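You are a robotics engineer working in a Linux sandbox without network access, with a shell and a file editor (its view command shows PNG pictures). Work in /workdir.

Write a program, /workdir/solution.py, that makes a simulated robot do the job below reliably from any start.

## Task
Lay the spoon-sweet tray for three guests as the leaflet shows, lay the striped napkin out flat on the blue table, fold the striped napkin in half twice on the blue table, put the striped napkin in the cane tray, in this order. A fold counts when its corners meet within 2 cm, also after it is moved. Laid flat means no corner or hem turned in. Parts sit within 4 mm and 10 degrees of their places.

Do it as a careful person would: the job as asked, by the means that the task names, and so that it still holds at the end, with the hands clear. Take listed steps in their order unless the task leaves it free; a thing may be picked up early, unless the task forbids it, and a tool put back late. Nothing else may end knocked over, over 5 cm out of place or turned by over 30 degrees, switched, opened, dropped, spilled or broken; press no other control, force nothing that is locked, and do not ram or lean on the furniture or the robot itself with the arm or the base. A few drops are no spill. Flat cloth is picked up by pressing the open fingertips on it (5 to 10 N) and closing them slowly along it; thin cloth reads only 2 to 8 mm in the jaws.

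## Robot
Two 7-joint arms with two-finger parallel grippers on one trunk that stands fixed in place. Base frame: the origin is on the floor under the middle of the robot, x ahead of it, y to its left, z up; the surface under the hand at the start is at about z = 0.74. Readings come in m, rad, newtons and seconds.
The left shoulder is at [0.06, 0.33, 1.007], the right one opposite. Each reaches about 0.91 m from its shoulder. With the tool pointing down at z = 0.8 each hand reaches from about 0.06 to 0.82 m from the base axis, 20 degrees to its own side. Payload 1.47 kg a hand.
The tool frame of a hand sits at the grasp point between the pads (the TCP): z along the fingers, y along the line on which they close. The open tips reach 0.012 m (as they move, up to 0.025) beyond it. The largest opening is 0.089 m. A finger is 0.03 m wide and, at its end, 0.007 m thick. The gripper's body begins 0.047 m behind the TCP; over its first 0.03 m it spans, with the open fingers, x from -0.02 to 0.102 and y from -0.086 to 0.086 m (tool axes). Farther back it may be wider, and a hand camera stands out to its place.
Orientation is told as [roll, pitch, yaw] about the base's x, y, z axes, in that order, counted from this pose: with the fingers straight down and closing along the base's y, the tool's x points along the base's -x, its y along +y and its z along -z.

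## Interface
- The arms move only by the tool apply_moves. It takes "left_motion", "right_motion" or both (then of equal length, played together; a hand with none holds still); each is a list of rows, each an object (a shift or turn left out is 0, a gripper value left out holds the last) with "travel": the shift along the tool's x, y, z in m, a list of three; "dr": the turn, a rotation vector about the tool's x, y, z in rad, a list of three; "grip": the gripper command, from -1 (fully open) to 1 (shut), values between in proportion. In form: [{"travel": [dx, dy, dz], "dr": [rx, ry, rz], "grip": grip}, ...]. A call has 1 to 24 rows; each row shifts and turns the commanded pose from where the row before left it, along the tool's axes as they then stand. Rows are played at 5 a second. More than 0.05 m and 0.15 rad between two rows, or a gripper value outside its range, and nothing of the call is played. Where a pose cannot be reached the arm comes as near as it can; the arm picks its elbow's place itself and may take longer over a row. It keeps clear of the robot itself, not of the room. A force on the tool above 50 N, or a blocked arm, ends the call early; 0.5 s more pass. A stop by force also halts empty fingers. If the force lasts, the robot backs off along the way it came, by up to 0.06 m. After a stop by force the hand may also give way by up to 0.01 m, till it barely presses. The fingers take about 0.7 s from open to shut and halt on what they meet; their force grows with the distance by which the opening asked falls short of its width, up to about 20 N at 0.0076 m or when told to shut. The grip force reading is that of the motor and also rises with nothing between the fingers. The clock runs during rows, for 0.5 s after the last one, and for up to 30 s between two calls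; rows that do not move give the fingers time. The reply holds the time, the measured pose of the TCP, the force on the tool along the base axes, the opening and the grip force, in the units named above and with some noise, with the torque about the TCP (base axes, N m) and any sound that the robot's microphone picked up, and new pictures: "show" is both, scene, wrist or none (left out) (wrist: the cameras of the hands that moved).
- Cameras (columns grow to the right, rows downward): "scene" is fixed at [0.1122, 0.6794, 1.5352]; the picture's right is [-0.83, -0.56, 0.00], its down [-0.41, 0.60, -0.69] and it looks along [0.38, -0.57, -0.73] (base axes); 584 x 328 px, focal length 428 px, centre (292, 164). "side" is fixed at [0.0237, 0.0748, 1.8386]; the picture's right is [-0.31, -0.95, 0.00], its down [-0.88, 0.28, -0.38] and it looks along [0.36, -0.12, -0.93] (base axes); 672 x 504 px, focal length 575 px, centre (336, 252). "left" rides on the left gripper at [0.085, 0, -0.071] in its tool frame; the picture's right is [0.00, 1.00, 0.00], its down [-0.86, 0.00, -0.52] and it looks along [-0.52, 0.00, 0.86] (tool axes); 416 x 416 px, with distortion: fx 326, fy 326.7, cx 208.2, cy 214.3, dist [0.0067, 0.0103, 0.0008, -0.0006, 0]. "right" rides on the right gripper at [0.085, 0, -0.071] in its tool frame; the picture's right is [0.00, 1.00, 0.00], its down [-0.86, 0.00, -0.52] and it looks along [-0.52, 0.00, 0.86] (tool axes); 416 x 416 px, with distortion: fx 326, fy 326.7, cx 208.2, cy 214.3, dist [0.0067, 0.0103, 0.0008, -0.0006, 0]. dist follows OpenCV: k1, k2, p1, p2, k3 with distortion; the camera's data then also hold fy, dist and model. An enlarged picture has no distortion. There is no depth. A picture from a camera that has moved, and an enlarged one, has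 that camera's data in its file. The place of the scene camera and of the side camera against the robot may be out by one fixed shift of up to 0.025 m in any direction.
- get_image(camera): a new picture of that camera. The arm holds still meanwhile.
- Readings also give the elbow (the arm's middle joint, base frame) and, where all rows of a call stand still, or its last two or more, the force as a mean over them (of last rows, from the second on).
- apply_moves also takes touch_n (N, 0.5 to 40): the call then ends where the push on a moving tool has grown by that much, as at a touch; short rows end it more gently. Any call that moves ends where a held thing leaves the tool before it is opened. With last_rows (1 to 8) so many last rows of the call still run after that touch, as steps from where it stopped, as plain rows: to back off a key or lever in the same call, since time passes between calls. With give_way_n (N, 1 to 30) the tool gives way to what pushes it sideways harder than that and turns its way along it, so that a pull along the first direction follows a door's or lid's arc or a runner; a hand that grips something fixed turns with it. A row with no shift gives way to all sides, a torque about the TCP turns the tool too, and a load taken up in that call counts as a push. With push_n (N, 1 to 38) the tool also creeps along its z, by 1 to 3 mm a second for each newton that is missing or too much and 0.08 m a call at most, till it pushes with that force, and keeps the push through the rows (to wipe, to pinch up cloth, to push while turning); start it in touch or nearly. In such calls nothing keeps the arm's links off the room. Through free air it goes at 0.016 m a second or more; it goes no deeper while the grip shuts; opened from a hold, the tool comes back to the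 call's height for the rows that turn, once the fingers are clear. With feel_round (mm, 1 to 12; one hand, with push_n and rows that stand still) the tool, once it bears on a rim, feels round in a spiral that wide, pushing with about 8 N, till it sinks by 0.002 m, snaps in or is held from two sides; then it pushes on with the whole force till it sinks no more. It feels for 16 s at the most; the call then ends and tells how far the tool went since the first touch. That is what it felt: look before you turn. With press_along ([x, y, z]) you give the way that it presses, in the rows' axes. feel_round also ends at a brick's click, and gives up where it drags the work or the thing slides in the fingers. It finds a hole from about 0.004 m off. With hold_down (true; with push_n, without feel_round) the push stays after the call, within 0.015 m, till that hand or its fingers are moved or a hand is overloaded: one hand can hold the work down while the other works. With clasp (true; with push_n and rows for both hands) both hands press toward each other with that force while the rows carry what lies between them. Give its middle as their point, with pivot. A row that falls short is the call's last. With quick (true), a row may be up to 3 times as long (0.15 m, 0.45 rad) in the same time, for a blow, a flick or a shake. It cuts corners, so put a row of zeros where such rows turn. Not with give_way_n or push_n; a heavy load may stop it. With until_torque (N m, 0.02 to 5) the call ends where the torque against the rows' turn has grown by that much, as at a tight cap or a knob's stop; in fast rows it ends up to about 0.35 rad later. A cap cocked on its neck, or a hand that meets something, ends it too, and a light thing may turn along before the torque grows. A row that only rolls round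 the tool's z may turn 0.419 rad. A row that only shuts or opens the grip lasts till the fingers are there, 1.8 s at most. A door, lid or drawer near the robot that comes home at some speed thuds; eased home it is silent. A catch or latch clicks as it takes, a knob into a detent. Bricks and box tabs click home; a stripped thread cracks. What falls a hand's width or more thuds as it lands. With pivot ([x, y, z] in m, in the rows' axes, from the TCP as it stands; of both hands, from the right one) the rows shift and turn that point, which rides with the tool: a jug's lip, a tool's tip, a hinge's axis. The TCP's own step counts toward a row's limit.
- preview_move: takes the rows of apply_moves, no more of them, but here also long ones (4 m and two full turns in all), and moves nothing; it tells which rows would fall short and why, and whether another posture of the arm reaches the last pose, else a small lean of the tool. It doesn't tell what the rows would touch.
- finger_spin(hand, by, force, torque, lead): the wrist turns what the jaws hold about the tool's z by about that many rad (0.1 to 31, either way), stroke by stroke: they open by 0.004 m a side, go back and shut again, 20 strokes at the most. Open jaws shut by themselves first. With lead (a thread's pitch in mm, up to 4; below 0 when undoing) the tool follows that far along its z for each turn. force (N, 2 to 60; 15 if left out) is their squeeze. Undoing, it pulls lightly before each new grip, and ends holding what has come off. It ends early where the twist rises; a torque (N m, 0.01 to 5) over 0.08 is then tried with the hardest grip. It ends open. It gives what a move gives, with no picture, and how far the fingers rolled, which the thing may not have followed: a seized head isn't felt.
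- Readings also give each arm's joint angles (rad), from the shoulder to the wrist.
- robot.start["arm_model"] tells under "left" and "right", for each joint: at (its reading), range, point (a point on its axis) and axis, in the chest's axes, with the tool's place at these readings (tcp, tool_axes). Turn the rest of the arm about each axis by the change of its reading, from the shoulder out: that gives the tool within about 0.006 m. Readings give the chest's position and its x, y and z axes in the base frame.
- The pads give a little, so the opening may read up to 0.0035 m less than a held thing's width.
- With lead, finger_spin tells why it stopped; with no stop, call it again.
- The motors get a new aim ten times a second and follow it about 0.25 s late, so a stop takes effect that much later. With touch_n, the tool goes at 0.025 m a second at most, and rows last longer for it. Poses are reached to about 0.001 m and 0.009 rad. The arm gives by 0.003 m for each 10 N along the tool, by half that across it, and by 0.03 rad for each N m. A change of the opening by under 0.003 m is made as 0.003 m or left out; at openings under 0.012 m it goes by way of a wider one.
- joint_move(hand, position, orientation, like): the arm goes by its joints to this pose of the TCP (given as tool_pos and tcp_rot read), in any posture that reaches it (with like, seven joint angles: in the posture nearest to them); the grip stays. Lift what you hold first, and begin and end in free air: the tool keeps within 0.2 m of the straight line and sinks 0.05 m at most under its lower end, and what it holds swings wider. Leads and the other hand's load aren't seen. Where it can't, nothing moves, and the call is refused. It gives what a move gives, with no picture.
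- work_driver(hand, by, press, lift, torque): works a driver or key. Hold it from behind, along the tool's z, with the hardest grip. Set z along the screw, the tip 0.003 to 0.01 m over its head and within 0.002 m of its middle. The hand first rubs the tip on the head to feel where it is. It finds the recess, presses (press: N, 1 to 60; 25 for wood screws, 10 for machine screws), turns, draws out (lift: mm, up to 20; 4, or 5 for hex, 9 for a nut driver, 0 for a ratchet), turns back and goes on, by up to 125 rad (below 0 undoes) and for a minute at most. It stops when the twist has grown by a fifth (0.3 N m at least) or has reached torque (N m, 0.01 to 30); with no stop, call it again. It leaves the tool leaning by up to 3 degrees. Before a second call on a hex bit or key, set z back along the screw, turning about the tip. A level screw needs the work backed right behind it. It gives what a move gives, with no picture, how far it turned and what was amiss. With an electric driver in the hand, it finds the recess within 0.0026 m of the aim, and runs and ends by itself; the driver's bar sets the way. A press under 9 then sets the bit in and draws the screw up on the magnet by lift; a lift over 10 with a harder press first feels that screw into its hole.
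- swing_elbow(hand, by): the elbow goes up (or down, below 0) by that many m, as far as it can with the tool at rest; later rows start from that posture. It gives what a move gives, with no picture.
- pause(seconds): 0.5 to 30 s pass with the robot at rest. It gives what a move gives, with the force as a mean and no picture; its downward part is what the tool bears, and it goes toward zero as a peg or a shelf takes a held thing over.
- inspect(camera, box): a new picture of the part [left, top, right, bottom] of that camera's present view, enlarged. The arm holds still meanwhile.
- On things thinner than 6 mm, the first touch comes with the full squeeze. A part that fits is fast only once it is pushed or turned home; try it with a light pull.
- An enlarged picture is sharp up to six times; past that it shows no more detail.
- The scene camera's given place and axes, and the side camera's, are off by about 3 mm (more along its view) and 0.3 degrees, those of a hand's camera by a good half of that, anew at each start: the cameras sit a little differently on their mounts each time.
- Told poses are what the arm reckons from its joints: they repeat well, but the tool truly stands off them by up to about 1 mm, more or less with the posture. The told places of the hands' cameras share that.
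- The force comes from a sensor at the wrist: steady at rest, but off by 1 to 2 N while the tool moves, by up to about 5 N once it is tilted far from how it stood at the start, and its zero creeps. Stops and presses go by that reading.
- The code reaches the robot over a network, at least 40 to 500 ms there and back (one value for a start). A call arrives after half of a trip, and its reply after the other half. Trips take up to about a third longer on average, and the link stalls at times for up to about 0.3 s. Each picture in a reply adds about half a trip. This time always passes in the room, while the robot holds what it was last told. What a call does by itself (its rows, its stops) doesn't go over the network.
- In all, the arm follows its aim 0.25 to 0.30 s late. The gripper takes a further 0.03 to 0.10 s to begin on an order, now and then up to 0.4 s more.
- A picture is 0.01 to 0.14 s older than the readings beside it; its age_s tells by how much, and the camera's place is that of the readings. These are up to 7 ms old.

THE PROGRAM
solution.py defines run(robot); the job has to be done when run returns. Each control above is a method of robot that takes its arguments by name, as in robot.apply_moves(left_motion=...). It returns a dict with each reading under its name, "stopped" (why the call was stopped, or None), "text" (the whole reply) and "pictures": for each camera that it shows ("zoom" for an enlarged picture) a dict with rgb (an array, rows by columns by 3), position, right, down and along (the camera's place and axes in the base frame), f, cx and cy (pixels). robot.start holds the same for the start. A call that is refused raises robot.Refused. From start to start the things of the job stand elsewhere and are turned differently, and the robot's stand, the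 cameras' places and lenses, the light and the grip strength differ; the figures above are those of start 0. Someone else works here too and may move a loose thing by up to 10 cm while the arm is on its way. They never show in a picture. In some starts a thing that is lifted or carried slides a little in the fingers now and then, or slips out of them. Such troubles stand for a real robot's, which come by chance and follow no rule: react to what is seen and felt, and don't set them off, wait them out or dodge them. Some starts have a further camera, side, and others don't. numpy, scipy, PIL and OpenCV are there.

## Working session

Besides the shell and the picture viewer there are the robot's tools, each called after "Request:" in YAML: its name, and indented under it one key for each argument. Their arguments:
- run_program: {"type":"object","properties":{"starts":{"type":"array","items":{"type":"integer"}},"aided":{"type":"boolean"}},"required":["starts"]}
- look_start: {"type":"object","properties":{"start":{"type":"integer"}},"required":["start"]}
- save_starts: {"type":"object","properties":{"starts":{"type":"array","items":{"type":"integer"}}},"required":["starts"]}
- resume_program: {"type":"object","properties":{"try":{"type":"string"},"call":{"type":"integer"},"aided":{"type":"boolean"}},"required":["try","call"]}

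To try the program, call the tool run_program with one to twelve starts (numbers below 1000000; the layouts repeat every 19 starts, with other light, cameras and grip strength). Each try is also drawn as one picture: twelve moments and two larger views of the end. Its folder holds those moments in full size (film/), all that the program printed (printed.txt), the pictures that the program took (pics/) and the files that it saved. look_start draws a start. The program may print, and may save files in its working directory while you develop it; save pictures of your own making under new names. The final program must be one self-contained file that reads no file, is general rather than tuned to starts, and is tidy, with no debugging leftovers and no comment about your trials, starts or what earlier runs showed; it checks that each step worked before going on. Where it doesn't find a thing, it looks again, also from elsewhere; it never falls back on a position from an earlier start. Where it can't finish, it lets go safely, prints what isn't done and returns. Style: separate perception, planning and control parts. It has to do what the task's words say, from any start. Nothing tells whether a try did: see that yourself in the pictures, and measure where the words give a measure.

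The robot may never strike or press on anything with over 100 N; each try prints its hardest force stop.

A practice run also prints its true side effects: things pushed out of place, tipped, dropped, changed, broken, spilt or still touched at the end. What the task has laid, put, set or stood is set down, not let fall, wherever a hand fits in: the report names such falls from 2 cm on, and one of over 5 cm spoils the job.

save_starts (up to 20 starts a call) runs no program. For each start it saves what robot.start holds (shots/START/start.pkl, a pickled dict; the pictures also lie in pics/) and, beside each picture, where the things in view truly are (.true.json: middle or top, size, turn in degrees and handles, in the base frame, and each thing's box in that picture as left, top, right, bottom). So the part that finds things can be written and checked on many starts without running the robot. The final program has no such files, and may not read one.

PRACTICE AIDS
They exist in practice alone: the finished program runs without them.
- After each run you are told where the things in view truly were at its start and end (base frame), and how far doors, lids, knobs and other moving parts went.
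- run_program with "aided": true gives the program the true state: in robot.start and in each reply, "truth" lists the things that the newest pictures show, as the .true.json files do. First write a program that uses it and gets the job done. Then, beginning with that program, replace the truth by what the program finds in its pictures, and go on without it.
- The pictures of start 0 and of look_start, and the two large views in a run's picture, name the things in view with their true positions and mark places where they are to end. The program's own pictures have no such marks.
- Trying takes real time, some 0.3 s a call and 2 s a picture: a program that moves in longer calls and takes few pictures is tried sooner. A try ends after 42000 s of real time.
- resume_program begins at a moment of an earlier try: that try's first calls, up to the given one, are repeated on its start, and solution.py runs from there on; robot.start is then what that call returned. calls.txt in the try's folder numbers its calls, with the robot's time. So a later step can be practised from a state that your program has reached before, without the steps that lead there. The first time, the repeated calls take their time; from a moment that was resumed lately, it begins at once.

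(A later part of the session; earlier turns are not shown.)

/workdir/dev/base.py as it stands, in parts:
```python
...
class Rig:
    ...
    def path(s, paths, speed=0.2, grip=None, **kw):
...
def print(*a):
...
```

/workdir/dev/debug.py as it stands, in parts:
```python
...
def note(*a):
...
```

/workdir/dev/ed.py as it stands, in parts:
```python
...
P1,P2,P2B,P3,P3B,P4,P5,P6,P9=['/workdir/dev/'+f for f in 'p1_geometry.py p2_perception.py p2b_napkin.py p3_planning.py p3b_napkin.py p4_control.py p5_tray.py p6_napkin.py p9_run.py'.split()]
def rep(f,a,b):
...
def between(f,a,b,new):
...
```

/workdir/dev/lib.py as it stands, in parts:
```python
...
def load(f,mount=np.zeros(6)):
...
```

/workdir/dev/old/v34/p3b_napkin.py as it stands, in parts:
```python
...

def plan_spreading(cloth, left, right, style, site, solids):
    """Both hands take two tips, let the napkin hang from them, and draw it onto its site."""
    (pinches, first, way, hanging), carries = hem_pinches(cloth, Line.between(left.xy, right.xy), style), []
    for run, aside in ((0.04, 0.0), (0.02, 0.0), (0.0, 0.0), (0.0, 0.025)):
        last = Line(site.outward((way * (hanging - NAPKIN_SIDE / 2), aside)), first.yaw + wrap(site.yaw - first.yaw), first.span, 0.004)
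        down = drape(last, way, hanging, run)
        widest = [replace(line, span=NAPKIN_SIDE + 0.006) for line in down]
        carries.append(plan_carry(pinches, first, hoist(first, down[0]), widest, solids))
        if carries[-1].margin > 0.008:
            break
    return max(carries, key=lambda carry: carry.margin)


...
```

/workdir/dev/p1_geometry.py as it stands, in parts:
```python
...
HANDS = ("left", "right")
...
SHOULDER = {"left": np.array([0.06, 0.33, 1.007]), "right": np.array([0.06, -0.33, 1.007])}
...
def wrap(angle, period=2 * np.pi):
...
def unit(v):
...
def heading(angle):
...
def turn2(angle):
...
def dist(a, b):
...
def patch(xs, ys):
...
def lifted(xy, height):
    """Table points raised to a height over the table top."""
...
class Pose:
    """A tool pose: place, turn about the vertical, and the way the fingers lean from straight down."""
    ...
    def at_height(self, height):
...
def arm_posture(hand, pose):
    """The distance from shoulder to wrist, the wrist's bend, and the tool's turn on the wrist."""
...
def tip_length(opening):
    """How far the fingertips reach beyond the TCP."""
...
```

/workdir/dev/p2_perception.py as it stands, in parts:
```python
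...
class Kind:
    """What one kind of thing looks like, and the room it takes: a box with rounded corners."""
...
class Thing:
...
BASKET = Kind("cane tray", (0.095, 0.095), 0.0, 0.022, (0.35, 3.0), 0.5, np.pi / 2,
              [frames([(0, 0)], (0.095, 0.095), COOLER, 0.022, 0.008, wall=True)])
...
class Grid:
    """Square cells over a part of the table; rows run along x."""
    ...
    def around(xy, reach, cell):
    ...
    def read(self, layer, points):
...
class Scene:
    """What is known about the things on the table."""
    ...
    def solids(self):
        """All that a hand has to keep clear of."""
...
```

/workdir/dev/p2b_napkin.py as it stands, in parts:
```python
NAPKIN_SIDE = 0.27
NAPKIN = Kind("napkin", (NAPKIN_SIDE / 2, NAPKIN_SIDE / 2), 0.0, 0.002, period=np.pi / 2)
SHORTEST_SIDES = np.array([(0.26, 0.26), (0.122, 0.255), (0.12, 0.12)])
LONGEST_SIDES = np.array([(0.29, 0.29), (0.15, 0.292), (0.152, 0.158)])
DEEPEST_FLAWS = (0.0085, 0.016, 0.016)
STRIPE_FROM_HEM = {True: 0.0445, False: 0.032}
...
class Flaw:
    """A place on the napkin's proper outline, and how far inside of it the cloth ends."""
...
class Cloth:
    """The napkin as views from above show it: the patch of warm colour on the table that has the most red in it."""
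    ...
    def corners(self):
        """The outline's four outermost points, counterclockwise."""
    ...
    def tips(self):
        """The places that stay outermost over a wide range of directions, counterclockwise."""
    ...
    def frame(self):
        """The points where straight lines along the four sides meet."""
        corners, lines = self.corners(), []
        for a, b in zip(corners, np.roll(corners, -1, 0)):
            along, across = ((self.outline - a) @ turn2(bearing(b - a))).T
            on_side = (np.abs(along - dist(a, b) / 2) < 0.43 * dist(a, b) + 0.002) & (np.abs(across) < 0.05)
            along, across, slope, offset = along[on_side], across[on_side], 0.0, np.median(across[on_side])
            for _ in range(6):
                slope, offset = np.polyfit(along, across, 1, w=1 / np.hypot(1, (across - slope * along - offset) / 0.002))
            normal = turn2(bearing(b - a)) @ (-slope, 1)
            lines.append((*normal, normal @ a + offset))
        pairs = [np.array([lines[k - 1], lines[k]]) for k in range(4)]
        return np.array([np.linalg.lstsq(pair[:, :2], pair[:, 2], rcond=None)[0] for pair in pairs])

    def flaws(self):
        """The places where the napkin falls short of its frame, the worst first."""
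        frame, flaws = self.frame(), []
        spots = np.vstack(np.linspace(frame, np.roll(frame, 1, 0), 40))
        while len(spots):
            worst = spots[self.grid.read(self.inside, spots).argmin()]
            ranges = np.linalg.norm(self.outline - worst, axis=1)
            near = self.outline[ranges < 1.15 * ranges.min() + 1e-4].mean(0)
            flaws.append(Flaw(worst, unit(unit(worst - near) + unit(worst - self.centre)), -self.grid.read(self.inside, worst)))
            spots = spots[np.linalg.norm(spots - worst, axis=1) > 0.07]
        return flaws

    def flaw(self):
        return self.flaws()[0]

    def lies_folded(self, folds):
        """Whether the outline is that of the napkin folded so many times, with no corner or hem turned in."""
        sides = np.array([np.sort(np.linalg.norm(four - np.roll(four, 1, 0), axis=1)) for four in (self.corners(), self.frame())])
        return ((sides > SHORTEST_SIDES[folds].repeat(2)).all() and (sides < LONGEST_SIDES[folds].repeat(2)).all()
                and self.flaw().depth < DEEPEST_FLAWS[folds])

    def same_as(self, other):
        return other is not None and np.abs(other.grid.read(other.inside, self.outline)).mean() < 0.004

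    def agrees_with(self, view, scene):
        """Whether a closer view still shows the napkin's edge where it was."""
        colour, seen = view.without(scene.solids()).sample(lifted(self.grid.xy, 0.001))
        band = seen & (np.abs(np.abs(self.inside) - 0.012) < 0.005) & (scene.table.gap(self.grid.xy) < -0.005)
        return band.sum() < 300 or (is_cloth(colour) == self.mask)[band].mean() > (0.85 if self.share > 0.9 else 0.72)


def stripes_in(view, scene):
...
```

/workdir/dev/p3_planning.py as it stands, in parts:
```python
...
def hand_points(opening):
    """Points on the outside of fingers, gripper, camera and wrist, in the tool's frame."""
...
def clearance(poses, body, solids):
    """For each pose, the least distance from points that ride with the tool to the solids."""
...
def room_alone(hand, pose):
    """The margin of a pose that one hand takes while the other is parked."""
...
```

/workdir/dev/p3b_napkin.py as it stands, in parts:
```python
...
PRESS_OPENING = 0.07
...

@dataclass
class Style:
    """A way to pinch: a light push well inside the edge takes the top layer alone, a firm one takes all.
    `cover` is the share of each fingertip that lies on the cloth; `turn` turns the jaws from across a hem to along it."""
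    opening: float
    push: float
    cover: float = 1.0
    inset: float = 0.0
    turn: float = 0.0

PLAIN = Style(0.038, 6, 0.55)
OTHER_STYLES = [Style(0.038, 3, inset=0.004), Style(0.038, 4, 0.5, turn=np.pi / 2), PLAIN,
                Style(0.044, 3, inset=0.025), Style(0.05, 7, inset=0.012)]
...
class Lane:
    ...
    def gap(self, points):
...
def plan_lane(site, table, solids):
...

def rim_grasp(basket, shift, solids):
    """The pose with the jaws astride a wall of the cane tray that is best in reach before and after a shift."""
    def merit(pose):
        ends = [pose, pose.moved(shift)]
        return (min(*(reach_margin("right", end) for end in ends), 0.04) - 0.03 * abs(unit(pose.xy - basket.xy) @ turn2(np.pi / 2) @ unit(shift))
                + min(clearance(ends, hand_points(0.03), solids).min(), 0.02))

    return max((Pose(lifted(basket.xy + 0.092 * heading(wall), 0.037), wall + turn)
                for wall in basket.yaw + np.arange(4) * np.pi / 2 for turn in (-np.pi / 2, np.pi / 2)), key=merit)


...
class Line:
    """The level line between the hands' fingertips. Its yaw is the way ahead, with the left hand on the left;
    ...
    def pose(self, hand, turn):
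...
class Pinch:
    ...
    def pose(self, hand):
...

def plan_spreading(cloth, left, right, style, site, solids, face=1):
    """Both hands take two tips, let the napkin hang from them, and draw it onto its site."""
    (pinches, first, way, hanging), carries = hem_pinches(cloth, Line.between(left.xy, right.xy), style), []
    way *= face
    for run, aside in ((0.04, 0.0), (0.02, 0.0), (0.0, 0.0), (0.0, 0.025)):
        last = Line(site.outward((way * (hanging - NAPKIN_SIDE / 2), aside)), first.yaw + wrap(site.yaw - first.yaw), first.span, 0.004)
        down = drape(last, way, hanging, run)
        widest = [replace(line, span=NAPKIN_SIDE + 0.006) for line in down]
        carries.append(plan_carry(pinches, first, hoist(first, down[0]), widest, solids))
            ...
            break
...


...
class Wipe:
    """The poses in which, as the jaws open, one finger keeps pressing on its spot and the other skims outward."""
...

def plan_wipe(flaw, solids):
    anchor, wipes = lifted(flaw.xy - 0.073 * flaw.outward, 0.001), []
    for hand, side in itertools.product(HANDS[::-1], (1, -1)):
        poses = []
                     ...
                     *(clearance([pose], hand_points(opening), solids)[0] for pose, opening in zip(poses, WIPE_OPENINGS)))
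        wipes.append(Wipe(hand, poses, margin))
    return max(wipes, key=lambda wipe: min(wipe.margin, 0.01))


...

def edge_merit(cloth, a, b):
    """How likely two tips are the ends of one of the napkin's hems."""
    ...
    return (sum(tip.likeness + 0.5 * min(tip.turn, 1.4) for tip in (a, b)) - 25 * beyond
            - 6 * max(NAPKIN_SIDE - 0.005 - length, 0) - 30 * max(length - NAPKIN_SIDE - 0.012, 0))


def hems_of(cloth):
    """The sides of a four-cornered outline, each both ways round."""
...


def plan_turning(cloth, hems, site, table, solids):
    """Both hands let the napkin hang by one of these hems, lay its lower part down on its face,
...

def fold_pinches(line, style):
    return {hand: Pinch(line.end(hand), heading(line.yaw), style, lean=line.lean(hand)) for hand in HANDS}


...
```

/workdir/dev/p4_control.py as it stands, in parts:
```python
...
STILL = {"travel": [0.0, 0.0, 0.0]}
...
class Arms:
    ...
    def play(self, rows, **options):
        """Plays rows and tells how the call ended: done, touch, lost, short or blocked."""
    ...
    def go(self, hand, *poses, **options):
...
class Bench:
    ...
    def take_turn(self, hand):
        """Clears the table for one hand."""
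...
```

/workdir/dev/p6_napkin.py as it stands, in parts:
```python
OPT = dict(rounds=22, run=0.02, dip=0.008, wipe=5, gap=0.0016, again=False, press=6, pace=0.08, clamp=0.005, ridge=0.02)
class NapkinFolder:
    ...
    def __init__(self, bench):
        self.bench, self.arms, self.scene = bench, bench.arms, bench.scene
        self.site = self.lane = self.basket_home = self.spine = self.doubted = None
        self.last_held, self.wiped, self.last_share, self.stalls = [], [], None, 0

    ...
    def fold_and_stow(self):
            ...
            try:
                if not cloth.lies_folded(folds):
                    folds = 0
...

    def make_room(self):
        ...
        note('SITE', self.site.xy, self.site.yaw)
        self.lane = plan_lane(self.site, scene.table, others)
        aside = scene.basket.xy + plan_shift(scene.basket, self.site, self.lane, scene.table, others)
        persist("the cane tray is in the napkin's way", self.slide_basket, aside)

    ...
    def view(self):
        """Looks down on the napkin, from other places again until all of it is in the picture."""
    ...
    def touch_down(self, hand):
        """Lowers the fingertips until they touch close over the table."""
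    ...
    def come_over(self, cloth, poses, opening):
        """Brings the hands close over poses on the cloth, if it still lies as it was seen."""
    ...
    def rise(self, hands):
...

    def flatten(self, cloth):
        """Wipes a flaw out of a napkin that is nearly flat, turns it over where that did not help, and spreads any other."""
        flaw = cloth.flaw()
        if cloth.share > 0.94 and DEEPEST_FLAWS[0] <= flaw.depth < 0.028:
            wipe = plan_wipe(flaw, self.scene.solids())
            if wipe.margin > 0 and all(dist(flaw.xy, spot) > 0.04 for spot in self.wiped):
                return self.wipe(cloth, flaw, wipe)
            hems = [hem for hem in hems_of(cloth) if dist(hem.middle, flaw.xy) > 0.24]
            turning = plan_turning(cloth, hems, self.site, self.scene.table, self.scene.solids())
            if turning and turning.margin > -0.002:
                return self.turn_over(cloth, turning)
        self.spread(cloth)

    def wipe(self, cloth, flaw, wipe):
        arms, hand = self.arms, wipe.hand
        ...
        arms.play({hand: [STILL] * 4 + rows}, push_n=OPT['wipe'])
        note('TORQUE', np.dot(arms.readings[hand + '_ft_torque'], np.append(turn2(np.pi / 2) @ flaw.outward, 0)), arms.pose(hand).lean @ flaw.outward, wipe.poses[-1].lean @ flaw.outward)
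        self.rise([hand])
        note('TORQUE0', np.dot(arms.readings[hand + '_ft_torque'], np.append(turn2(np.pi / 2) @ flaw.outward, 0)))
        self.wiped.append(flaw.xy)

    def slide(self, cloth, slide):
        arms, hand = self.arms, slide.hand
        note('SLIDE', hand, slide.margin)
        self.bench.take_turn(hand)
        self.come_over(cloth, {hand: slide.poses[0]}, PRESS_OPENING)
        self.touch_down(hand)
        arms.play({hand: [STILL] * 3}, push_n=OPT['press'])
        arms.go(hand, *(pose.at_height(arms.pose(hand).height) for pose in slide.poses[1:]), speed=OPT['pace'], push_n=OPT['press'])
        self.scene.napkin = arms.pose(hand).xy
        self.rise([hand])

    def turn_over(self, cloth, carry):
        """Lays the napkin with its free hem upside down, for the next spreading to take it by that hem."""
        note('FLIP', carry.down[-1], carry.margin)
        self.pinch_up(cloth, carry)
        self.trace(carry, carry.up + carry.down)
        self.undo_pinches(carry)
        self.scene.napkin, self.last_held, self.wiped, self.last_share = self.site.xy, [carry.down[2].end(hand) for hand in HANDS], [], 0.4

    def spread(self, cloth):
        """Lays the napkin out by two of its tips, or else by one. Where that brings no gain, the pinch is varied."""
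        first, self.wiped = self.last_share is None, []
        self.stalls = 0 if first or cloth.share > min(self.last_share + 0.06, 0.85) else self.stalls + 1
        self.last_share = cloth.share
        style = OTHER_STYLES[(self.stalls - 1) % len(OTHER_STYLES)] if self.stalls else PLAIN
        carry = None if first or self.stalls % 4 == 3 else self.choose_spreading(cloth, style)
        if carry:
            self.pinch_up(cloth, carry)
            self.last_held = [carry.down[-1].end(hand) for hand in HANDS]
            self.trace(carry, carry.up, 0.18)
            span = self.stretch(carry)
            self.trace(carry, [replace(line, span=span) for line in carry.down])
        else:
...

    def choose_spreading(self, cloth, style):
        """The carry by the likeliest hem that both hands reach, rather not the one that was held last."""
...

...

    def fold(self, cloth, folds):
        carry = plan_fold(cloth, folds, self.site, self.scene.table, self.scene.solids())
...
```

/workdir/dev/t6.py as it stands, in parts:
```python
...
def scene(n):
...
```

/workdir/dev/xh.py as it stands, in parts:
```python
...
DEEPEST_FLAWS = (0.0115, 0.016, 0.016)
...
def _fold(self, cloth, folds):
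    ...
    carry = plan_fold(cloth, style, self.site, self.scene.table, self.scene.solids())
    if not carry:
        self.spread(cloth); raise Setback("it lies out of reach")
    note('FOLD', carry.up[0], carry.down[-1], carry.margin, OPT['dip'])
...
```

View /workdir/v/a.png

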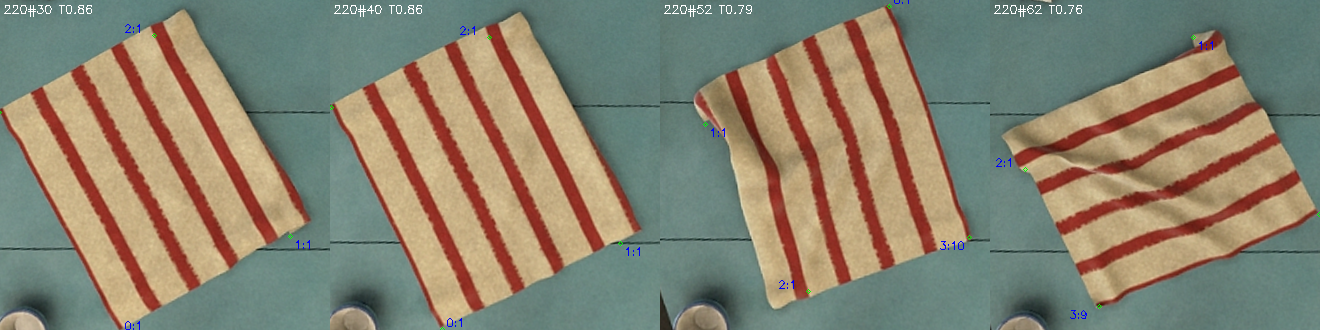

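View /workdir/runs/044_start220/film.png

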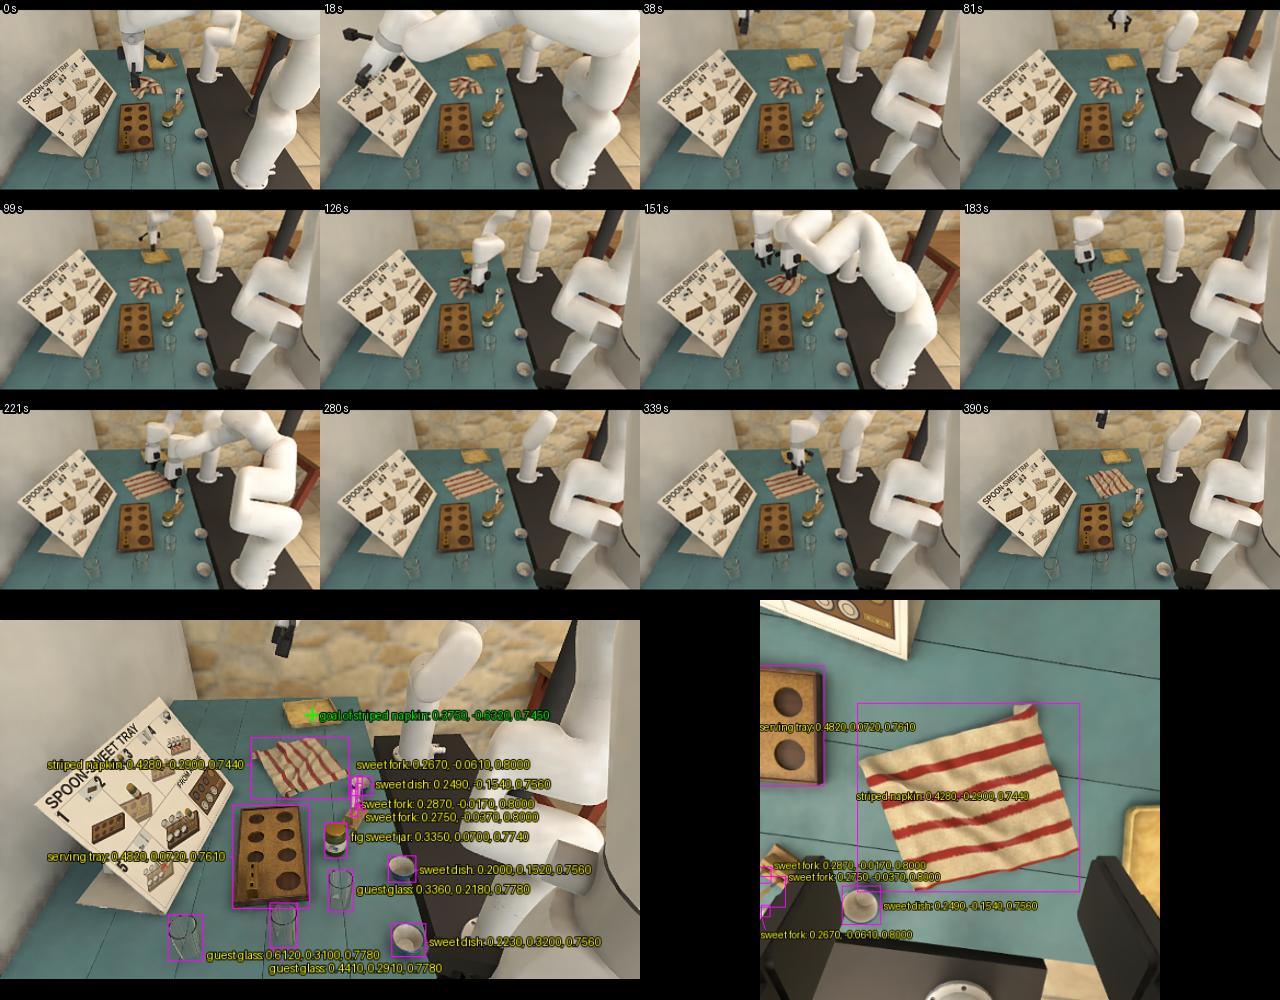

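```bash
cd /workdir; cat > dev/t38.py <<'EOF'
import sys; sys.path.insert(0,'/workdir/dev')
from t5 import *
import re
S=Scene(); S.table=Thing(Kind('t',(3,3),0,0),np.zeros(2),0); S.solids=lambda:[]
first=[]; sk=[]
for d in sorted(glob.glob('/workdir/runs/036*')):
    act=None; prev=None; held=[]
    for l in open(d+'/log.txt'):
        if 'undo_pinches<spread' in l and ' L P(' in l and ' R P(' in l: held=[np.array(x,float) for x in re.findall(r'P\(([-\d.]+) ([-\d.]+)',l)]; act='spread'
        if l.startswith('OPT'): act=('skim',int(l.split('corner=')[1]),l.split()[1])
        if l.startswith(('FOLD','FLIP','TUG')): act=None
        if l.startswith('SNAP view'):
            w=l.split(); n=int(w[2])
            if float(w[4])<0.97: prev=None; continue
            v0=load(f'{d}/c{n:03d}.pkl'); t=[t for t in v0.truth if t['name']=='striped napkin'][0]; C=np.array(t['own_corners']); c=Cloth([v0],Grid.around(t['centre'][:2],0.26,0.001),S); Fr=c.frame()
            st=[]
            for p in C:
                f=Fr[np.linalg.norm(Fr-p[:2],axis=1).argmin()]; st.append((1000*dist(f,p[:2]),1000*(p[2]-.74),-1000*c.grid.read(c.inside,f)))
            if act=='spread':
                for p,s in zip(C,st): first.append((min(dist(p[:2],h) for h in held)<0.1,*s))
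            elif act and prev and act[1]<4: sk.append((*prev[act[1]],*st[act[1]],'=5' in act[2]))
            prev=st; act=None
first=np.array(first); sk=np.array(sk)
for h in (1,0):
    r=first[first[:,0]==h]; print('held' if h else 'free',len(r),'flagged',(r[:,3]>=8.5).sum(),'hidden',((r[:,3]<8.5)&((r[:,1]>9)|(r[:,2]>6))).sum())
    print(r[(r[:,3]<8.5)&((r[:,1]>9)|(r[:,2]>6)),1:].round().astype(int).tolist())
print('unflagged skims');print(sk[sk[:,2]<8.5].round().astype(int).tolist())
print('flagged skims');print(sk[sk[:,2]>=8.5].round().astype(int).tolist())
EOF
OMP_NUM_THREADS=1 python3 dev/t38.py | tr -d ' '
```

```text
held156flagged14hidden73
[[11,1,8],[13,1,4],[11,1,4],[13,1,3],[11,1,3],[13,1,3],[10,1,4],[12,1,2],[13,1,3],[14,1,2],[10,1,4],[12,1,2],[11,1,4],[13,1,2],[9,1,4],[13,1,1],[10,1,5],[13,1,2],[11,1,4],[13,1,2],[10,1,4],[13,1,2],[11,1,4],[11,1,4],[15,1,5],[11,1,4],[13,1,3],[12,1,4],[15,1,3],[11,1,4],[14,1,2],[13,1,4],[11,1,2],[12,1,2],[12,1,4],[12,1,2],[12,1,4],[11,1,2],[11,1,3],[15,1,3],[9,1,4],[14,1,3],[10,1,4],[3,7,2],[4,7,2],[10,1,2],[26,1,-1],[21,1,1],[4,6,-1],[10,1,4],[18,1,1],[10,1,2],[3,8,5],[13,1,4],[7,8,4],[15,1,4],[11,1,5],[17,1,4],[13,1,5],[19,1,3],[19,1,6],[19,1,6],[10,1,7],[9,1,6],[11,1,8],[21,1,-1],[6,8,5],[33,1,8],[13,1,4],[3,8,4],[8,6,5],[12,3,8],[11,4,7]]
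free156flagged51hidden18
[[6,8,4],[2,6,2],[12,17,-1],[9,12,7],[9,12,6],[9,1,4],[7,7,-1],[5,6,1],[9,1,6],[12,12,8],[5,8,4],[5,8,4],[7,9,5],[7,12,5],[5,6,3],[10,1,8],[3,9,-2],[21,1,3]]
unflaggedskims
[[9,1,8,8,1,8,1],[8,1,8,8,1,8,1],[11,1,7,5,1,4,1],[6,8,4,4,1,2,1],[1,6,2,4,7,-1,1],[4,7,-1,3,7,-1,1],[3,7,-1,1,6,1,0],[11,11,6,8,11,3,1],[8,11,3,7,10,3,1],[10,8,6,10,8,7,1],[10,8,7,10,7,6,1],[7,9,4,6,8,4,1],[6,8,4,6,8,4,1],[8,12,5,10,12,4,0],[10,1,4,9,1,4,1],[9,1,4,8,1,4,1],[9,12,6,6,8,-1,0],[6,8,-1,7,8,1,0],[7,8,1,8,8,3,0],[11,1,4,11,1,7,0],[7,7,-1,8,6,1,1],[8,6,1,5,5,-1,0],[1,7,2,2,7,1,1],[2,7,1,2,8,-1,0],[2,8,-1,4,7,-1,0],[5,6,1,6,5,1,1],[3,7,2,3,8,-1,0],[6,6,1,6,6,1,1],[6,6,1,4,6,-1,0],[3,8,-1,4,8,-1,0],[4,8,-1,4,8,-1,0],[7,3,4,7,3,4,1],[7,3,4,143,2,-9,0],[29,0,1,28,1,1,1],[28,1,1,27,1,-1,1],[27,1,-1,17,1,12,0],[16,17,6,13,14,4,0],[13,14,4,10,14,2,1],[9,1,7,4,1,3,1],[11,1,3,4,3,1,0],[4,7,3,3,8,2,0],[12,12,8,8,10,5,0],[8,10,5,8,10,4,0],[7,8,4,7,7,3,1],[7,7,3,4,7,1,0],[4,7,1,4,7,1,0],[6,13,1,6,13,1,0],[6,13,1,6,13,1,0],[11,12,4,10,12,3,1],[10,12,3,4,10,-2,1],[7,1,8,5,1,6,1],[5,1,6,4,1,5,1],[3,8,4,2,8,1,0],[2,8,1,4,8,2,1],[4,8,2,4,8,2,1],[7,9,5,4,9,3,0],[4,9,3,4,8,2,1],[4,8,2,5,9,3,0],[7,12,5,87,12,-28,0],[87,12,-28,87,10,-27,1],[87,10,-27,2,10,-2,1],[8,6,5,1,1,-2,0],[4,6,2,3,7,-2,0],[3,7,-2,3,6,-1,1],[3,6,-1,3,6,-1,1],[3,9,-2,4,7,-2,0],[4,7,-2,3,7,-1,1],[3,7,-1,3,7,-2,0],[12,1,6,14,1,7,0],[14,1,7,13,1,8,1],[10,3,5,9,2,5,1],[9,2,5,5,3,-1,0],[11,4,7,7,2,4,1],[8,2,6,8,2,6,1],[8,2,6,9,2,7,1],[9,2,7,8,2,7,1]]
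flaggedskims
[[10,1,9,9,1,8,1],[23,1,14,24,1,14,1],[24,1,14,23,1,14,1],[23,1,14,20,1,12,0],[19,9,12,11,11,6,0],[15,11,10,10,8,6,1],[17,0,14,17,1,12,0],[17,1,12,16,1,11,0],[18,5,11,15,8,10,0],[14,8,9,7,9,4,1],[34,12,21,15,13,10,1],[15,13,10,8,12,5,1],[28,17,17,14,18,7,0],[51,1,27,55,1,28,0],[55,1,28,54,1,28,1],[54,1,28,54,1,27,1],[20,1,12,23,1,15,0],[23,1,15,24,1,15,1],[24,1,15,24,1,15,1],[48,7,23,35,16,16,0],[35,16,16,32,22,15,1],[32,22,15,32,21,13,1],[27,13,14,25,17,11,0],[25,17,11,19,17,9,0],[19,17,9,19,17,9,0],[25,1,16,28,1,17,0],[28,1,17,26,1,16,1],[26,1,16,26,1,16,1],[13,1,9,13,1,10,1],[13,1,10,12,1,10,1],[12,1,10,12,1,9,0],[24,11,10,16,17,6,1],[10,1,9,8,1,8,1],[10,10,9,12,1,14,0],[12,1,14,15,1,14,1],[15,1,14,16,1,14,1],[13,7,9,11,7,7,0],[18,1,11,16,1,9,1],[16,1,9,17,1,9,1],[17,1,9,17,1,9,1],[19,16,13,6,13,1,0],[20,7,10,11,12,4,1],[32,1,19,1,1,1,0],[18,10,10,12,1,6,1],[26,0,14,7,1,4,1]]
```

```bash
cd /workdir; cat > dev/t39.py <<'EOF'
import sys; sys.path.insert(0,'/workdir/dev')
from t5 import *
S=Scene(); S.table=Thing(Kind('t',(3,3),0,0),np.zeros(2),0); S.solids=lambda:[]
R=[]
for d in sorted(glob.glob('/workdir/runs/03[46]*')):
    for l in open(d+'/log.txt'):
        if l.startswith('SNAP view'):
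            w=l.split(); n=int(w[2])
            if float(w[4])<0.95: continue
            v0=load(f'{d}/c{n:03d}.pkl'); t=[t for t in v0.truth if t['name']=='striped napkin'][0]; C=np.array(t['own_corners']); c=Cloth([v0],Grid.around(t['centre'][:2],0.26,0.001),S); Fr=c.frame()
            sd=lambda P:np.linalg.norm(P-np.roll(P,1,0),axis=1)*1000
            off=np.linalg.norm(Fr[:,None]-C[:,:2],axis=-1).min(0)*1000; z=(C[:,2]-.74)*1000
            R.append((int(d[-3:]),n,c.share*100,sd(Fr).min(),sd(c.corners()).min(),c.flaw().depth*1000,off.max(),z[off.argmax()],sd(C).min(),t['lies_open']*100))
R=np.array(R); pickle.dump(R,open('/tmp/R39.pk','wb'))
R=R[R[:,5]<8.5]; print(len(R))
for lo,hi in ((0,256),(256,260),(260,263),(263,266),(266,268),(268,270),(270,272),(272,290)):
    r=R[(R[:,3]>=lo)&(R[:,3]<hi)]
    if len(r): print(lo,hi,len(r),'share',np.percentile(r[:,2],(0,50,100)).round(),'cornerside',np.percentile(r[:,4],(0,50,100)).round(),'off',np.percentile(r[:,6],(0,25,50,75,90,100)).round(),'tucked',((r[:,6]>9.5)&(r[:,7]<3.5)).sum(),'open',np.percentile(r[:,9],(0,50,100)))
print(R[(R[:,3]>263)&(R[:,6]>10.5)].round().astype(int))
EOF
OMP_NUM_THREADS=1 python3 dev/t39.py
```

```text
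107
0 256 14 share [94. 98. 99.] cornerside [236. 254. 257.] off [ 8. 11. 13. 15. 28. 33.] tucked 13 open [89.  93.5 94. ]
256 260 14 share [ 98.  99. 100.] cornerside [253. 255. 261.] off [ 8. 13. 13. 14. 15. 15.] tucked 13 open [94. 94. 95.]
260 263 1 share [99. 99. 99.] cornerside [262. 262. 262.] off [8. 8. 8. 8. 8. 8.] tucked 0 open [94. 94. 94.]
263 266 16 share [100. 102. 103.] cornerside [255. 261. 268.] off [ 5.  6.  9. 11. 19. 19.] tucked 5 open [96. 97. 98.]
266 268 15 share [100. 102. 103.] cornerside [257. 262. 268.] off [3. 5. 7. 7. 8. 8.] tucked 0 open [97. 97. 99.]
268 270 20 share [101. 102. 104.] cornerside [260. 264. 269.] off [ 2.  7.  8. 11. 12. 13.] tucked 6 open [96.  97.5 99. ]
270 272 21 share [101. 103. 104.] cornerside [263. 267. 270.] off [ 5.  7.  8. 11. 13. 14.] tucked 4 open [97. 98. 99.]
272 290 6 share [103. 104. 105.] cornerside [262. 268. 270.] off [ 3.  6.  8. 10. 16. 21.] tucked 0 open [98. 98. 99.]
[[198 388 103 271 265   7  11   3 265  97]
 [198 596 104 272 262   8  21  13 259  98]
 [203 628 102 263 256   6  19   4 246  98]
 [203 643 102 263 255   5  19   4 246  98]
 [203 660 102 263 255   6  19   4 246  98]
 [221 120 101 270 260   8  11   1 263  97]
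 [221 128 101 269 262   8  11   1 264  97]
 [221 136 101 269 262   8  11   1 264  97]
 [221 436 103 271 269   6  11  11 267  99]
 [224 638 104 272 269   4  13  14 268  99]
 [224 759 101 266 258   8  11   1 257  97]
 [225 150 103 268 261   8  12  12 259  98]
 [225 440 104 271 267   7  11   7 262  98]
 [226 606 102 270 264   6  11  12 262  99]
 [231 150 102 269 265   7  12   1 263  97]
 [231 158 103 271 266   7  14   1 265  97]
 [231 166 102 270 267   8  13   1 264  97]
 [231 174 102 268 266   7  13   1 264  97]
 [231 182 103 271 263   7  12   1 264  98]
 [231 268 104 270 261   7  11   4 258  99]]
```

```bash
cd /workdir; cat > /tmp/e3.py <<'EOF'
import sys; sys.path.insert(0,'/workdir/dev')
from ed import *
between(P3B,'@dataclass\nclass Lane:','def rim_grasp(','''def plan_pivot(site, solids):
    """The spot near the site where the napkin has room to turn round."""
    spots = site.xy + patch(*[np.arange(-0.08, 0.081, 0.004)] * 2)
    room = np.min([solid.gap(spots) for solid in solids], 0) - NAPKIN_SIDE / np.sqrt(2)
    return spots[(np.minimum(room, 0.012) - 0.1 * np.linalg.norm(spots - site.xy, axis=1)).argmax()]


def plan_shift(basket, site, pivot, table, solids):
    """The shortest way to slide the cane tray well clear of where the napkin is to lie and to turn."""
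    shifts = [length * heading(angle) for length in np.arange(0, 0.3, 0.01) for angle in np.arange(-2.4, 0.0, 0.15)]

    def room(shift):
        halfway, end = (Thing(BASKET, basket.xy + part * shift, basket.yaw) for part in (0.5, 1.0))
        edge = np.vstack([halfway.corners(), end.corners()])
        return min(site.gap(end.corners()).min() - 0.08, end.gap(pivot) - NAPKIN_SIDE / np.sqrt(2) - 0.02,
                   2 * (0.03 - table.gap(edge).max()), 0.66 - dist(end.xy, SHOULDER["right"][:2]),
                   *(solid.gap(edge).min() - 0.01 for solid in solids), 0.0)

    return max(shifts, key=room)


''')
between(P3B,'@dataclass\nclass Wipe:','def plan_wipe(','''@dataclass
class Stroke:
    """The poses through which one hand goes while its fingertips press on the napkin."""
    hand: str
    poses: list
    margin: float


''')
rep(P3B,'def plan_wipe(flaw, solids):\n','def plan_wipe(flaw, solids):\n    """As the jaws open, one finger keeps pressing on its spot and the other skims outward over a flaw."""\n')
rep(P3B,'wipes.append(Wipe(','wipes.append(Stroke(')
between(P3B,'@dataclass\nclass Slide:','def edge_merit(','''def plan_turning(middle, turn, site, pivot, solids):
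    """Open jaws press on the napkin's middle, turn it where there is room, and slide it onto its site."""
    stops, strokes = [(middle, 0.0), *((pivot, turn * t) for t in np.linspace(0, 1, 8)), (site.xy, turn)], []
    for hand, yaw in itertools.product(HANDS[::-1], np.arange(8) * np.pi / 4):
        poses = [Pose(lifted(xy, tip_length(PRESS_OPENING)), yaw + turned) for xy, turned in stops]
        twists = np.array([arm_posture(hand, pose)[2] for pose in poses])
        strokes.append(Stroke(hand, poses, min(*(room_alone(hand, pose) for pose in poses), 2 - np.abs(np.diff(twists)).max(),
                                               clearance(poses, hand_points(PRESS_OPENING), solids).min())))
    return max(strokes, key=lambda stroke: min(stroke.margin, 0.02))


''')
rep(P3B,"- 6 * max(NAPKIN_SIDE - 0.005 - length, 0)","- (20 if cloth.share > 0.8 else 6) * max(NAPKIN_SIDE - 0.005 - length, 0)")
between(P3B,'def hems_of(','def fold_pinches(','')
rep(P6,"self.site = self.lane =","self.site = self.pivot =")
rep(P6,'''        self.lane = plan_lane(self.site, scene.table, others)
        aside = scene.basket.xy + plan_shift(scene.basket, self.site, self.lane, scene.table, others)''','''        self.pivot = plan_pivot(self.site, others)
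        aside = scene.basket.xy + plan_shift(scene.basket, self.site, self.pivot, scene.table, others)''')
between(P6,'    def flatten(self, cloth):','    def wipe(','''    def flatten(self, cloth):
        """Wipes over a flaw in a napkin that is nearly flat, for as long as that helps, and spreads any other."""
        flaw = cloth.flaw()
        if cloth.share > 0.94 and cloth.has_size(0, slack=0.008) and DEEPEST_FLAWS[0] <= flaw.depth < 0.028:
            self.nearly_flat += 1
            wipe = plan_wipe(flaw, self.scene.solids())
            if wipe.margin > 0 and all(dist(flaw.xy, old.xy) > 0.04 or flaw.depth < old.depth - 0.0025 for old in self.wiped):
                return self.wipe(cloth, flaw, wipe)
        self.spread(cloth)

''')
between(P6,"        note('TORQUE', ","    def spread(self",'''        self.rise([hand])
        self.wiped.append(flaw)

    def turn(self, cloth, angle):
        """Turns the napkin on the table, and gives the way it lies then."""
        arms, stroke = self.arms, plan_turning(cloth.centre, angle, self.site, self.pivot, self.scene.solids())
        note('TURN', stroke.hand, angle, stroke.margin)
        if stroke.margin < 0:
            return cloth
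        self.bench.take_turn(stroke.hand)
        self.come_over(cloth, {stroke.hand: stroke.poses[0]}, PRESS_OPENING)
        self.touch_down(stroke.hand)
        arms.play({stroke.hand: [STILL] * 3}, push_n=OPT['press'])
        height = arms.pose(stroke.hand).height
        arms.go(stroke.hand, *(pose.at_height(height) for pose in stroke.poses[1:]), speed=OPT['pace'], push_n=OPT['press'])
        self.rise([stroke.hand])
        self.shunned = [self.site.xy + turn2(angle) @ (spot - cloth.centre) for spot in self.shunned]
        self.scene.napkin = self.site.xy
        return self.view()

''')
between(P6,"    def spread(self","        if carry:\n            self.pinch_up",'''    def spread(self, cloth):
        """Lays the napkin out by two of its tips, or else by one. Where that brings no gain, the pinch is varied."""
        first = self.last_share is None
        self.shunned, self.wiped = self.shunned + [flaw.xy for flaw in self.wiped[-1:]], []
        self.stalls = 0 if first or cloth.share > min(self.last_share + 0.06, 0.85) else self.stalls + 1
        self.last_share = cloth.share
        style, carry = OTHER_STYLES[(self.stalls - 1) % len(OTHER_STYLES)] if self.stalls else PLAIN, None
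        if not first and self.stalls % 4 != 3:
            carry, turn = choose_spreading(cloth, self.shunned, style, self.site, self.scene.solids())
            if turn:
                cloth = self.turn(cloth, turn)
                carry, _ = choose_spreading(cloth, self.shunned, style, self.site, self.scene.solids())
''')
between(P6,"    def choose_spreading(self","    def fold(self",'')
s=open(P6).read().replace('self.last_held','self.shunned'); open(P6,'w').write(s)
rep(P6,"self.stalls = [], [], None, 0","self.stalls, self.nearly_flat = [], [], None, 0, 0")
rep(P6,"if not cloth.lies_folded(folds):","if not cloth.lies_folded(folds, 0.002 * (self.nearly_flat > 6)):")
rep(P6,"        if not carry:\n            self.spread","        if not carry or carry.margin < -0.008:\n            self.spread")
rep(P3B,'def fold_pinches(','''def choose_spreading(cloth, shunned, style, site, solids):
    """The carry by the likeliest hem that both hands reach, rather one that ends at none of the shunned spots,
    and the turn of the napkin that would bring a much better hem to the front."""
    def merit(pair):
        return edge_merit(cloth, *pair) - 0.3 * sum(dist(tip.xy, spot) < 0.07 for spot in shunned for tip in pair)

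    pairs = sorted((pair for pair in itertools.permutations(cloth.tips(), 2) if merit(pair) > -0.5), key=merit, reverse=True)
    if not pairs:
        return None, 0.0
    best = Line.between(*(tip.xy for tip in pairs[0]))
    turn = wrap(site.yaw - best.yaw - np.pi * ((cloth.centre - best.middle) @ heading(best.yaw) < 0)) if cloth.share > 0.7 else 0.0
    for left, right in pairs:
        if abs(wrap(Line.between(left.xy, right.xy).yaw - site.yaw)) < 2.1:
            carry = plan_spreading(cloth, left, right, style, site, solids)
            note('EDGE', left, right, merit((left, right)), carry.margin, 'best', merit(pairs[0]))
            if carry.margin > -0.002:
                return carry, turn * (merit(pairs[0]) > merit((left, right)) + 0.25)
    return None, turn


def fold_pinches(''')
rep(P3B,"def plan_spreading(cloth, left, right, style, site, solids, face=1):","def plan_spreading(cloth, left, right, style, site, solids):")
rep(P3B,"    way *= face\n","")
between(P2B,'    def flaws(self):','    def same_as','''    def flaw(self):
        """The place where the napkin falls shortest of its frame."""
        frame = self.frame()
        spots = np.vstack(np.linspace(frame, np.roll(frame, 1, 0), 40))
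        worst = spots[self.grid.read(self.inside, spots).argmin()]
        ranges = np.linalg.norm(self.outline - worst, axis=1)
        near = self.outline[ranges < 1.15 * ranges.min() + 1e-4].mean(0)
        return Flaw(worst, unit(unit(worst - near) + unit(worst - self.centre)), -self.grid.read(self.inside, worst))

    def has_size(self, folds, slack=0.0):
        """Whether the frame's sides are as long as those of the napkin folded so many times."""
        sides = np.sort(np.linalg.norm(self.frame() - np.roll(self.frame(), 1, 0), axis=1))
        return (sides > SHORTEST_SIDES[folds].repeat(2) - slack).all() and (sides < LONGEST_SIDES[folds].repeat(2) + slack).all()

    def lies_folded(self, folds, slack=0.0):
        """Whether the outline is that of the napkin folded so many times, with no corner or hem turned in."""
        return self.has_size(folds, slack) and self.flaw().depth < DEEPEST_FLAWS[folds] + slack

''')
rep(P2B,"[(0.26, 0.26), (0.122, 0.255)","[(0.264, 0.264), (0.122, 0.255)")
rep(P2B,"(0.0085, 0.016, 0.016)","(0.0068, 0.016, 0.016)")
rep(P2B,'''            along, across, slope, offset = along[on_side], across[on_side], 0.0, np.median(across[on_side])
''','''            along, across = np.append(along[on_side], (0, 1e-3 + dist(a, b))), np.append(across[on_side], (0, 0))
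            slope, offset = 0.0, np.median(across)
''')
EOF
python3 /tmp/e3.py; grep -n 'lies_folded\|nearly_flat' dev/p*.py; cat dev/xh.py | head -60; cat dev/mock.py | head -50
```

```text
dev/p2b_napkin.py:122:    def lies_folded(self, folds, slack=0.0):
dev/p6_napkin.py:12:        self.shunned, self.wiped, self.last_share, self.stalls, self.nearly_flat = [], [], None, 0, 0
dev/p6_napkin.py:27:                if not cloth.lies_folded(folds, 0.002 * (self.nearly_flat > 6)):
dev/p6_napkin.py:182:            self.nearly_flat += 1

import random
DEEPEST_FLAWS = (0.0115, 0.016, 0.016)
def _truth(self, tag, zoom=False):
    r = self.arms.robot; A = self.arms
    tips = np.array([A.pose(h).p + TIP_LENGTH * A.pose(h).R[:, 2] for h in HANDS])
    r.get_image(camera='right')
    t = [t for t in r.truth or [] if t['name'] == 'striped napkin']
    note('STAGE', tag, r.n, str(dict(tips=np.round(tips, 4).tolist(), C=t[0]['own_corners'] if t else None, w=[A.opening(h) for h in HANDS])))
    if zoom and r.start0:
        p = r.start0; d = tips.mean(0) - [0, 0, 0.06] - p['position']; u = p['cx'] + p['f'] * (d @ p['right']) / (d @ p['along']); v = p['cy'] + p['f'] * (d @ p['down']) / (d @ p['along'])
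        try: r.inspect(camera='scene', box=[int(max(u - 55, 0)), int(max(v - 55, 0)), int(min(u + 55, 584)), int(min(v + 55, 328))]); note('SNAP hang', r.n)
        except Exception as e: note(e)
def _margin(self, carry, lines):
    P = carry.poses(lines); S = self.scene.solids()
    sw = {h: [a.mix(b, t) for a, b in zip(P[h], P[h][1:]) for t in (0.25, 0.5, 0.75, 1)] for h in HANDS}
    return min(*(reach_margin(h, p) for h in HANDS for p in P[h]), *(clearance(sw[h], hand_points(0.0), S).min() - 0.003 for h in HANDS),
               *(arms_apart(dict(zip(HANDS, q))) - 0.003 for q in zip(*P.values())), *(2 - abs(arm_posture(h, a)[2] - arm_posture(h, b)[2]) for h in HANDS for a, b in zip(P[h], P[h][1:])))
def _edge(self, carry, L):
    T = self.scene.table; yaw = wrap(T.yaw, np.pi / 2); best = None
    if abs(wrap(carry.down[-1].yaw)) > 1.8: return None
    for back, y in itertools.product((0.05, 0.035, 0.02), (-0.1, -0.05, -0.15, 0.0, -0.2)):
        xs = np.arange(0.1, 0.5, 0.002); x = xs[np.argmax(T.gap(patch(xs, y)) < 0)]
        e = Line(np.array([x, y]), carry.down[-1].yaw + wrap(yaw - carry.down[-1].yaw), carry.down[-1].span)
        down = [e.moved(-back, L + 0.02), e.moved(-back, 0.06), e.moved(0.02, 0.04), e.moved(L + 0.005, 0.035, -0.35), e.moved(L + 0.04, 0.02, -0.35), e.moved(L + 0.04, 0.008, -0.35)]
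        G = Thing(Kind('n', (0.08, e.span / 2 + 0.01), 0, 0), e.moved(0.08, 0).middle, e.yaw).corners()
        m = min(_margin(self, carry, [carry.down[0]] + down), *(s.gap(G).min() - 0.005 for s in self.scene.solids()))
        if m > 0.003: return down
def _fold(self, cloth, folds):
    style = Style(random.choice((0.036, 0.04, 0.044)), random.choice((12, 18)) if folds else 7)
    OPT.update(dip=0.035 if folds else random.choice((0.008, 0.03)))
    carry = plan_fold(cloth, style, self.site, self.scene.table, self.scene.solids())
    if not carry:
        self.spread(cloth); raise Setback("it lies out of reach")
    note('FOLD', carry.up[0], carry.down[-1], carry.margin, OPT['dip'])
    self.pinch_up(cloth, carry)
    _truth(self, 'P')
    if not folds:
        self.trace(carry, carry.up, 0.12); _truth(self, 'H'); self.trace(carry, carry.down, 0.12); _truth(self, 'L%d' % (1000 * OPT['dip']))
        return self.release(carry)
    L, last = carry.down[0].height - 0.014, carry.down[-1]; way = -np.sign(last.tilt)
    V = {'long': carry.down, 'std': drape(last, way, L, 0.02)}
    edge = _edge(self, carry, L)
    if edge: V['edge'] = edge
    names = random.sample(list(V), len(V))[:2]
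    self.trace(carry, carry.up[:1], 0.12)
    for k, name in enumerate(names):
        down = V[name]
        self.trace(carry, ([replace(V[names[0]][-1], height=L + 0.014, tilt=0.0)] if k else [replace(carry.up[0], height=L + 0.014)]) + down[:1], 0.12); _truth(self, 'H', zoom=k == 0)
        self.trace(carry, down[1:], 0.12); _truth(self, name)
    carry.down = down
    self.release(carry)
NapkinFolder.fold = _fold
def run(robot):
    random.seed(ticket()); OPT.update(rounds=18, again=True)
    B = Bench(robot); B.survey()
    try: TrayLayer(B).lay()
    except Trouble as t: note('TROUBLE', t)
    note('TRAY DONE', robot.n); robot.tag = 'cloth'
    try: NapkinFolder(B).tidy_away()
# kinematic stand-in, only to catch exceptions
import sys; sys.path.insert(0,'/workdir/dev')
from t5 import *
import lib
class Mock:
    class Refused(Exception): pass
    def __init__(s,v):
        s.start=dict(v.picture['readings']); s.r=dict(s.start); s.v=v; s.n=0; s.floor=0.026; s.held=0.002; s.calls=[]
    def put(s,h,p,R):
        s.r[h+'_tool_pos']=list(p); s.r[h+'_tcp_rot']=list(Rotation.from_matrix(R@TOOL_DOWN).as_euler('xyz'))
        P=Pose.from_axes(p,R,0); j=list(s.r[h+'_joint angles']); j[6]=(arm_posture(h,P)[2]-np.pi)*SIDE[h]; j[2]=0; s.r[h+'_joint angles']=j
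    def apply_moves(s,touch_n=None,**kw):
        s.n+=1; s.r=dict(s.r,stopped=None,text=''); L=set()
        for h in HANDS:
            rows=kw.get(h+'_motion')
            if rows is None: continue
            assert 1<=len(rows)<=24; L.add(len(rows))
            p=np.array(s.r[h+'_tool_pos']); R=Rotation.from_euler('xyz',s.r[h+'_tcp_rot']).as_matrix()@TOOL_DOWN
            for r in rows:
                t=np.array(r.get('travel',[0,0,0])); d=np.array(r.get('dr',[0,0,0.])); assert np.linalg.norm(t)<=0.05 and np.linalg.norm(d)<=0.15 and abs(r.get('grip',0))<=1 and len(t)==3,r
                p=p+R@t; R=R@rotation(d)
                if 'grip' in r: s.r[h+'_width']=max((1-r['grip'])/2*MAX_OPENING,s.held); s.r[h+'_grip_force']=20*(r['grip']>0.95)
                if touch_n and p[2]-TABLE_Z<s.floor: p[2]=TABLE_Z+s.floor; s.r['stopped']='as was asked'; break
            s.put(h,p,R); s.calls.append((h,Pose.from_axes(p,R,0),reach_margin(h,Pose.from_axes(p,R,0))))
        assert len(L)==1
        return s.r
    def get_image(s,camera): return {'pictures':{camera:s.v.picture}}
    def pause(s,**k): return s.r
    swing_elbow=joint_move=pause
def setup(d,n):
    for l in open(d+'/log.txt'):
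        if l.startswith('SITE'): x=[float(a) for a in re.findall(r'-?\d+\.\d*',l)]; site=Thing(NAPKIN,np.array(x[:2]),x[2])
    v=load(f'{d}/c{n:03d}.pkl'); t=[t for t in v.truth if t['name']=='striped napkin'][0]
    S=scene_of(d); S.loose=[]; S.seated=[(k,p) for k in (JAR,GLASS,DISH) for p in POCKETS[k.name]]; S.forks_in_block=[]; S.forks_in_rack=list(SLOTS)
    S.basket.xy=S.basket.xy+plan_shift(S.basket,site,S.table,[q for q in S.solids() if q is not S.basket])
    B=Bench(Mock(v)); B.scene=S; F=NapkinFolder(B); F.site=site
    return F,Cloth([v],Grid.around(t['centre'][:2],0.28,0.001),S)
if __name__=='__main__':
    d='/workdir/runs/031_start160'
    F,c=setup(d,486); F.flatten(c)
    F,c=setup(d,347); F.flatten(c); F.flatten(c)
    for i in range(5): F.flatten(c)
    F,c=setup(d,401); F.fold(c,0)
    F,c=setup(d,416); F.arms.robot.held=0.003; F.fold(c,1); print(F.arms.robot.n)
    F.find_basket=lambda: F.bench.look('right'); F.arms.robot.held=0.01; F.scene.refresh=lambda *a,**k: True
    try: F.stow(setup(d,431)[1])
    except Setback as e: print(e)
    F.fetch(Thing(NAPKIN,F.scene.basket.xy))
```

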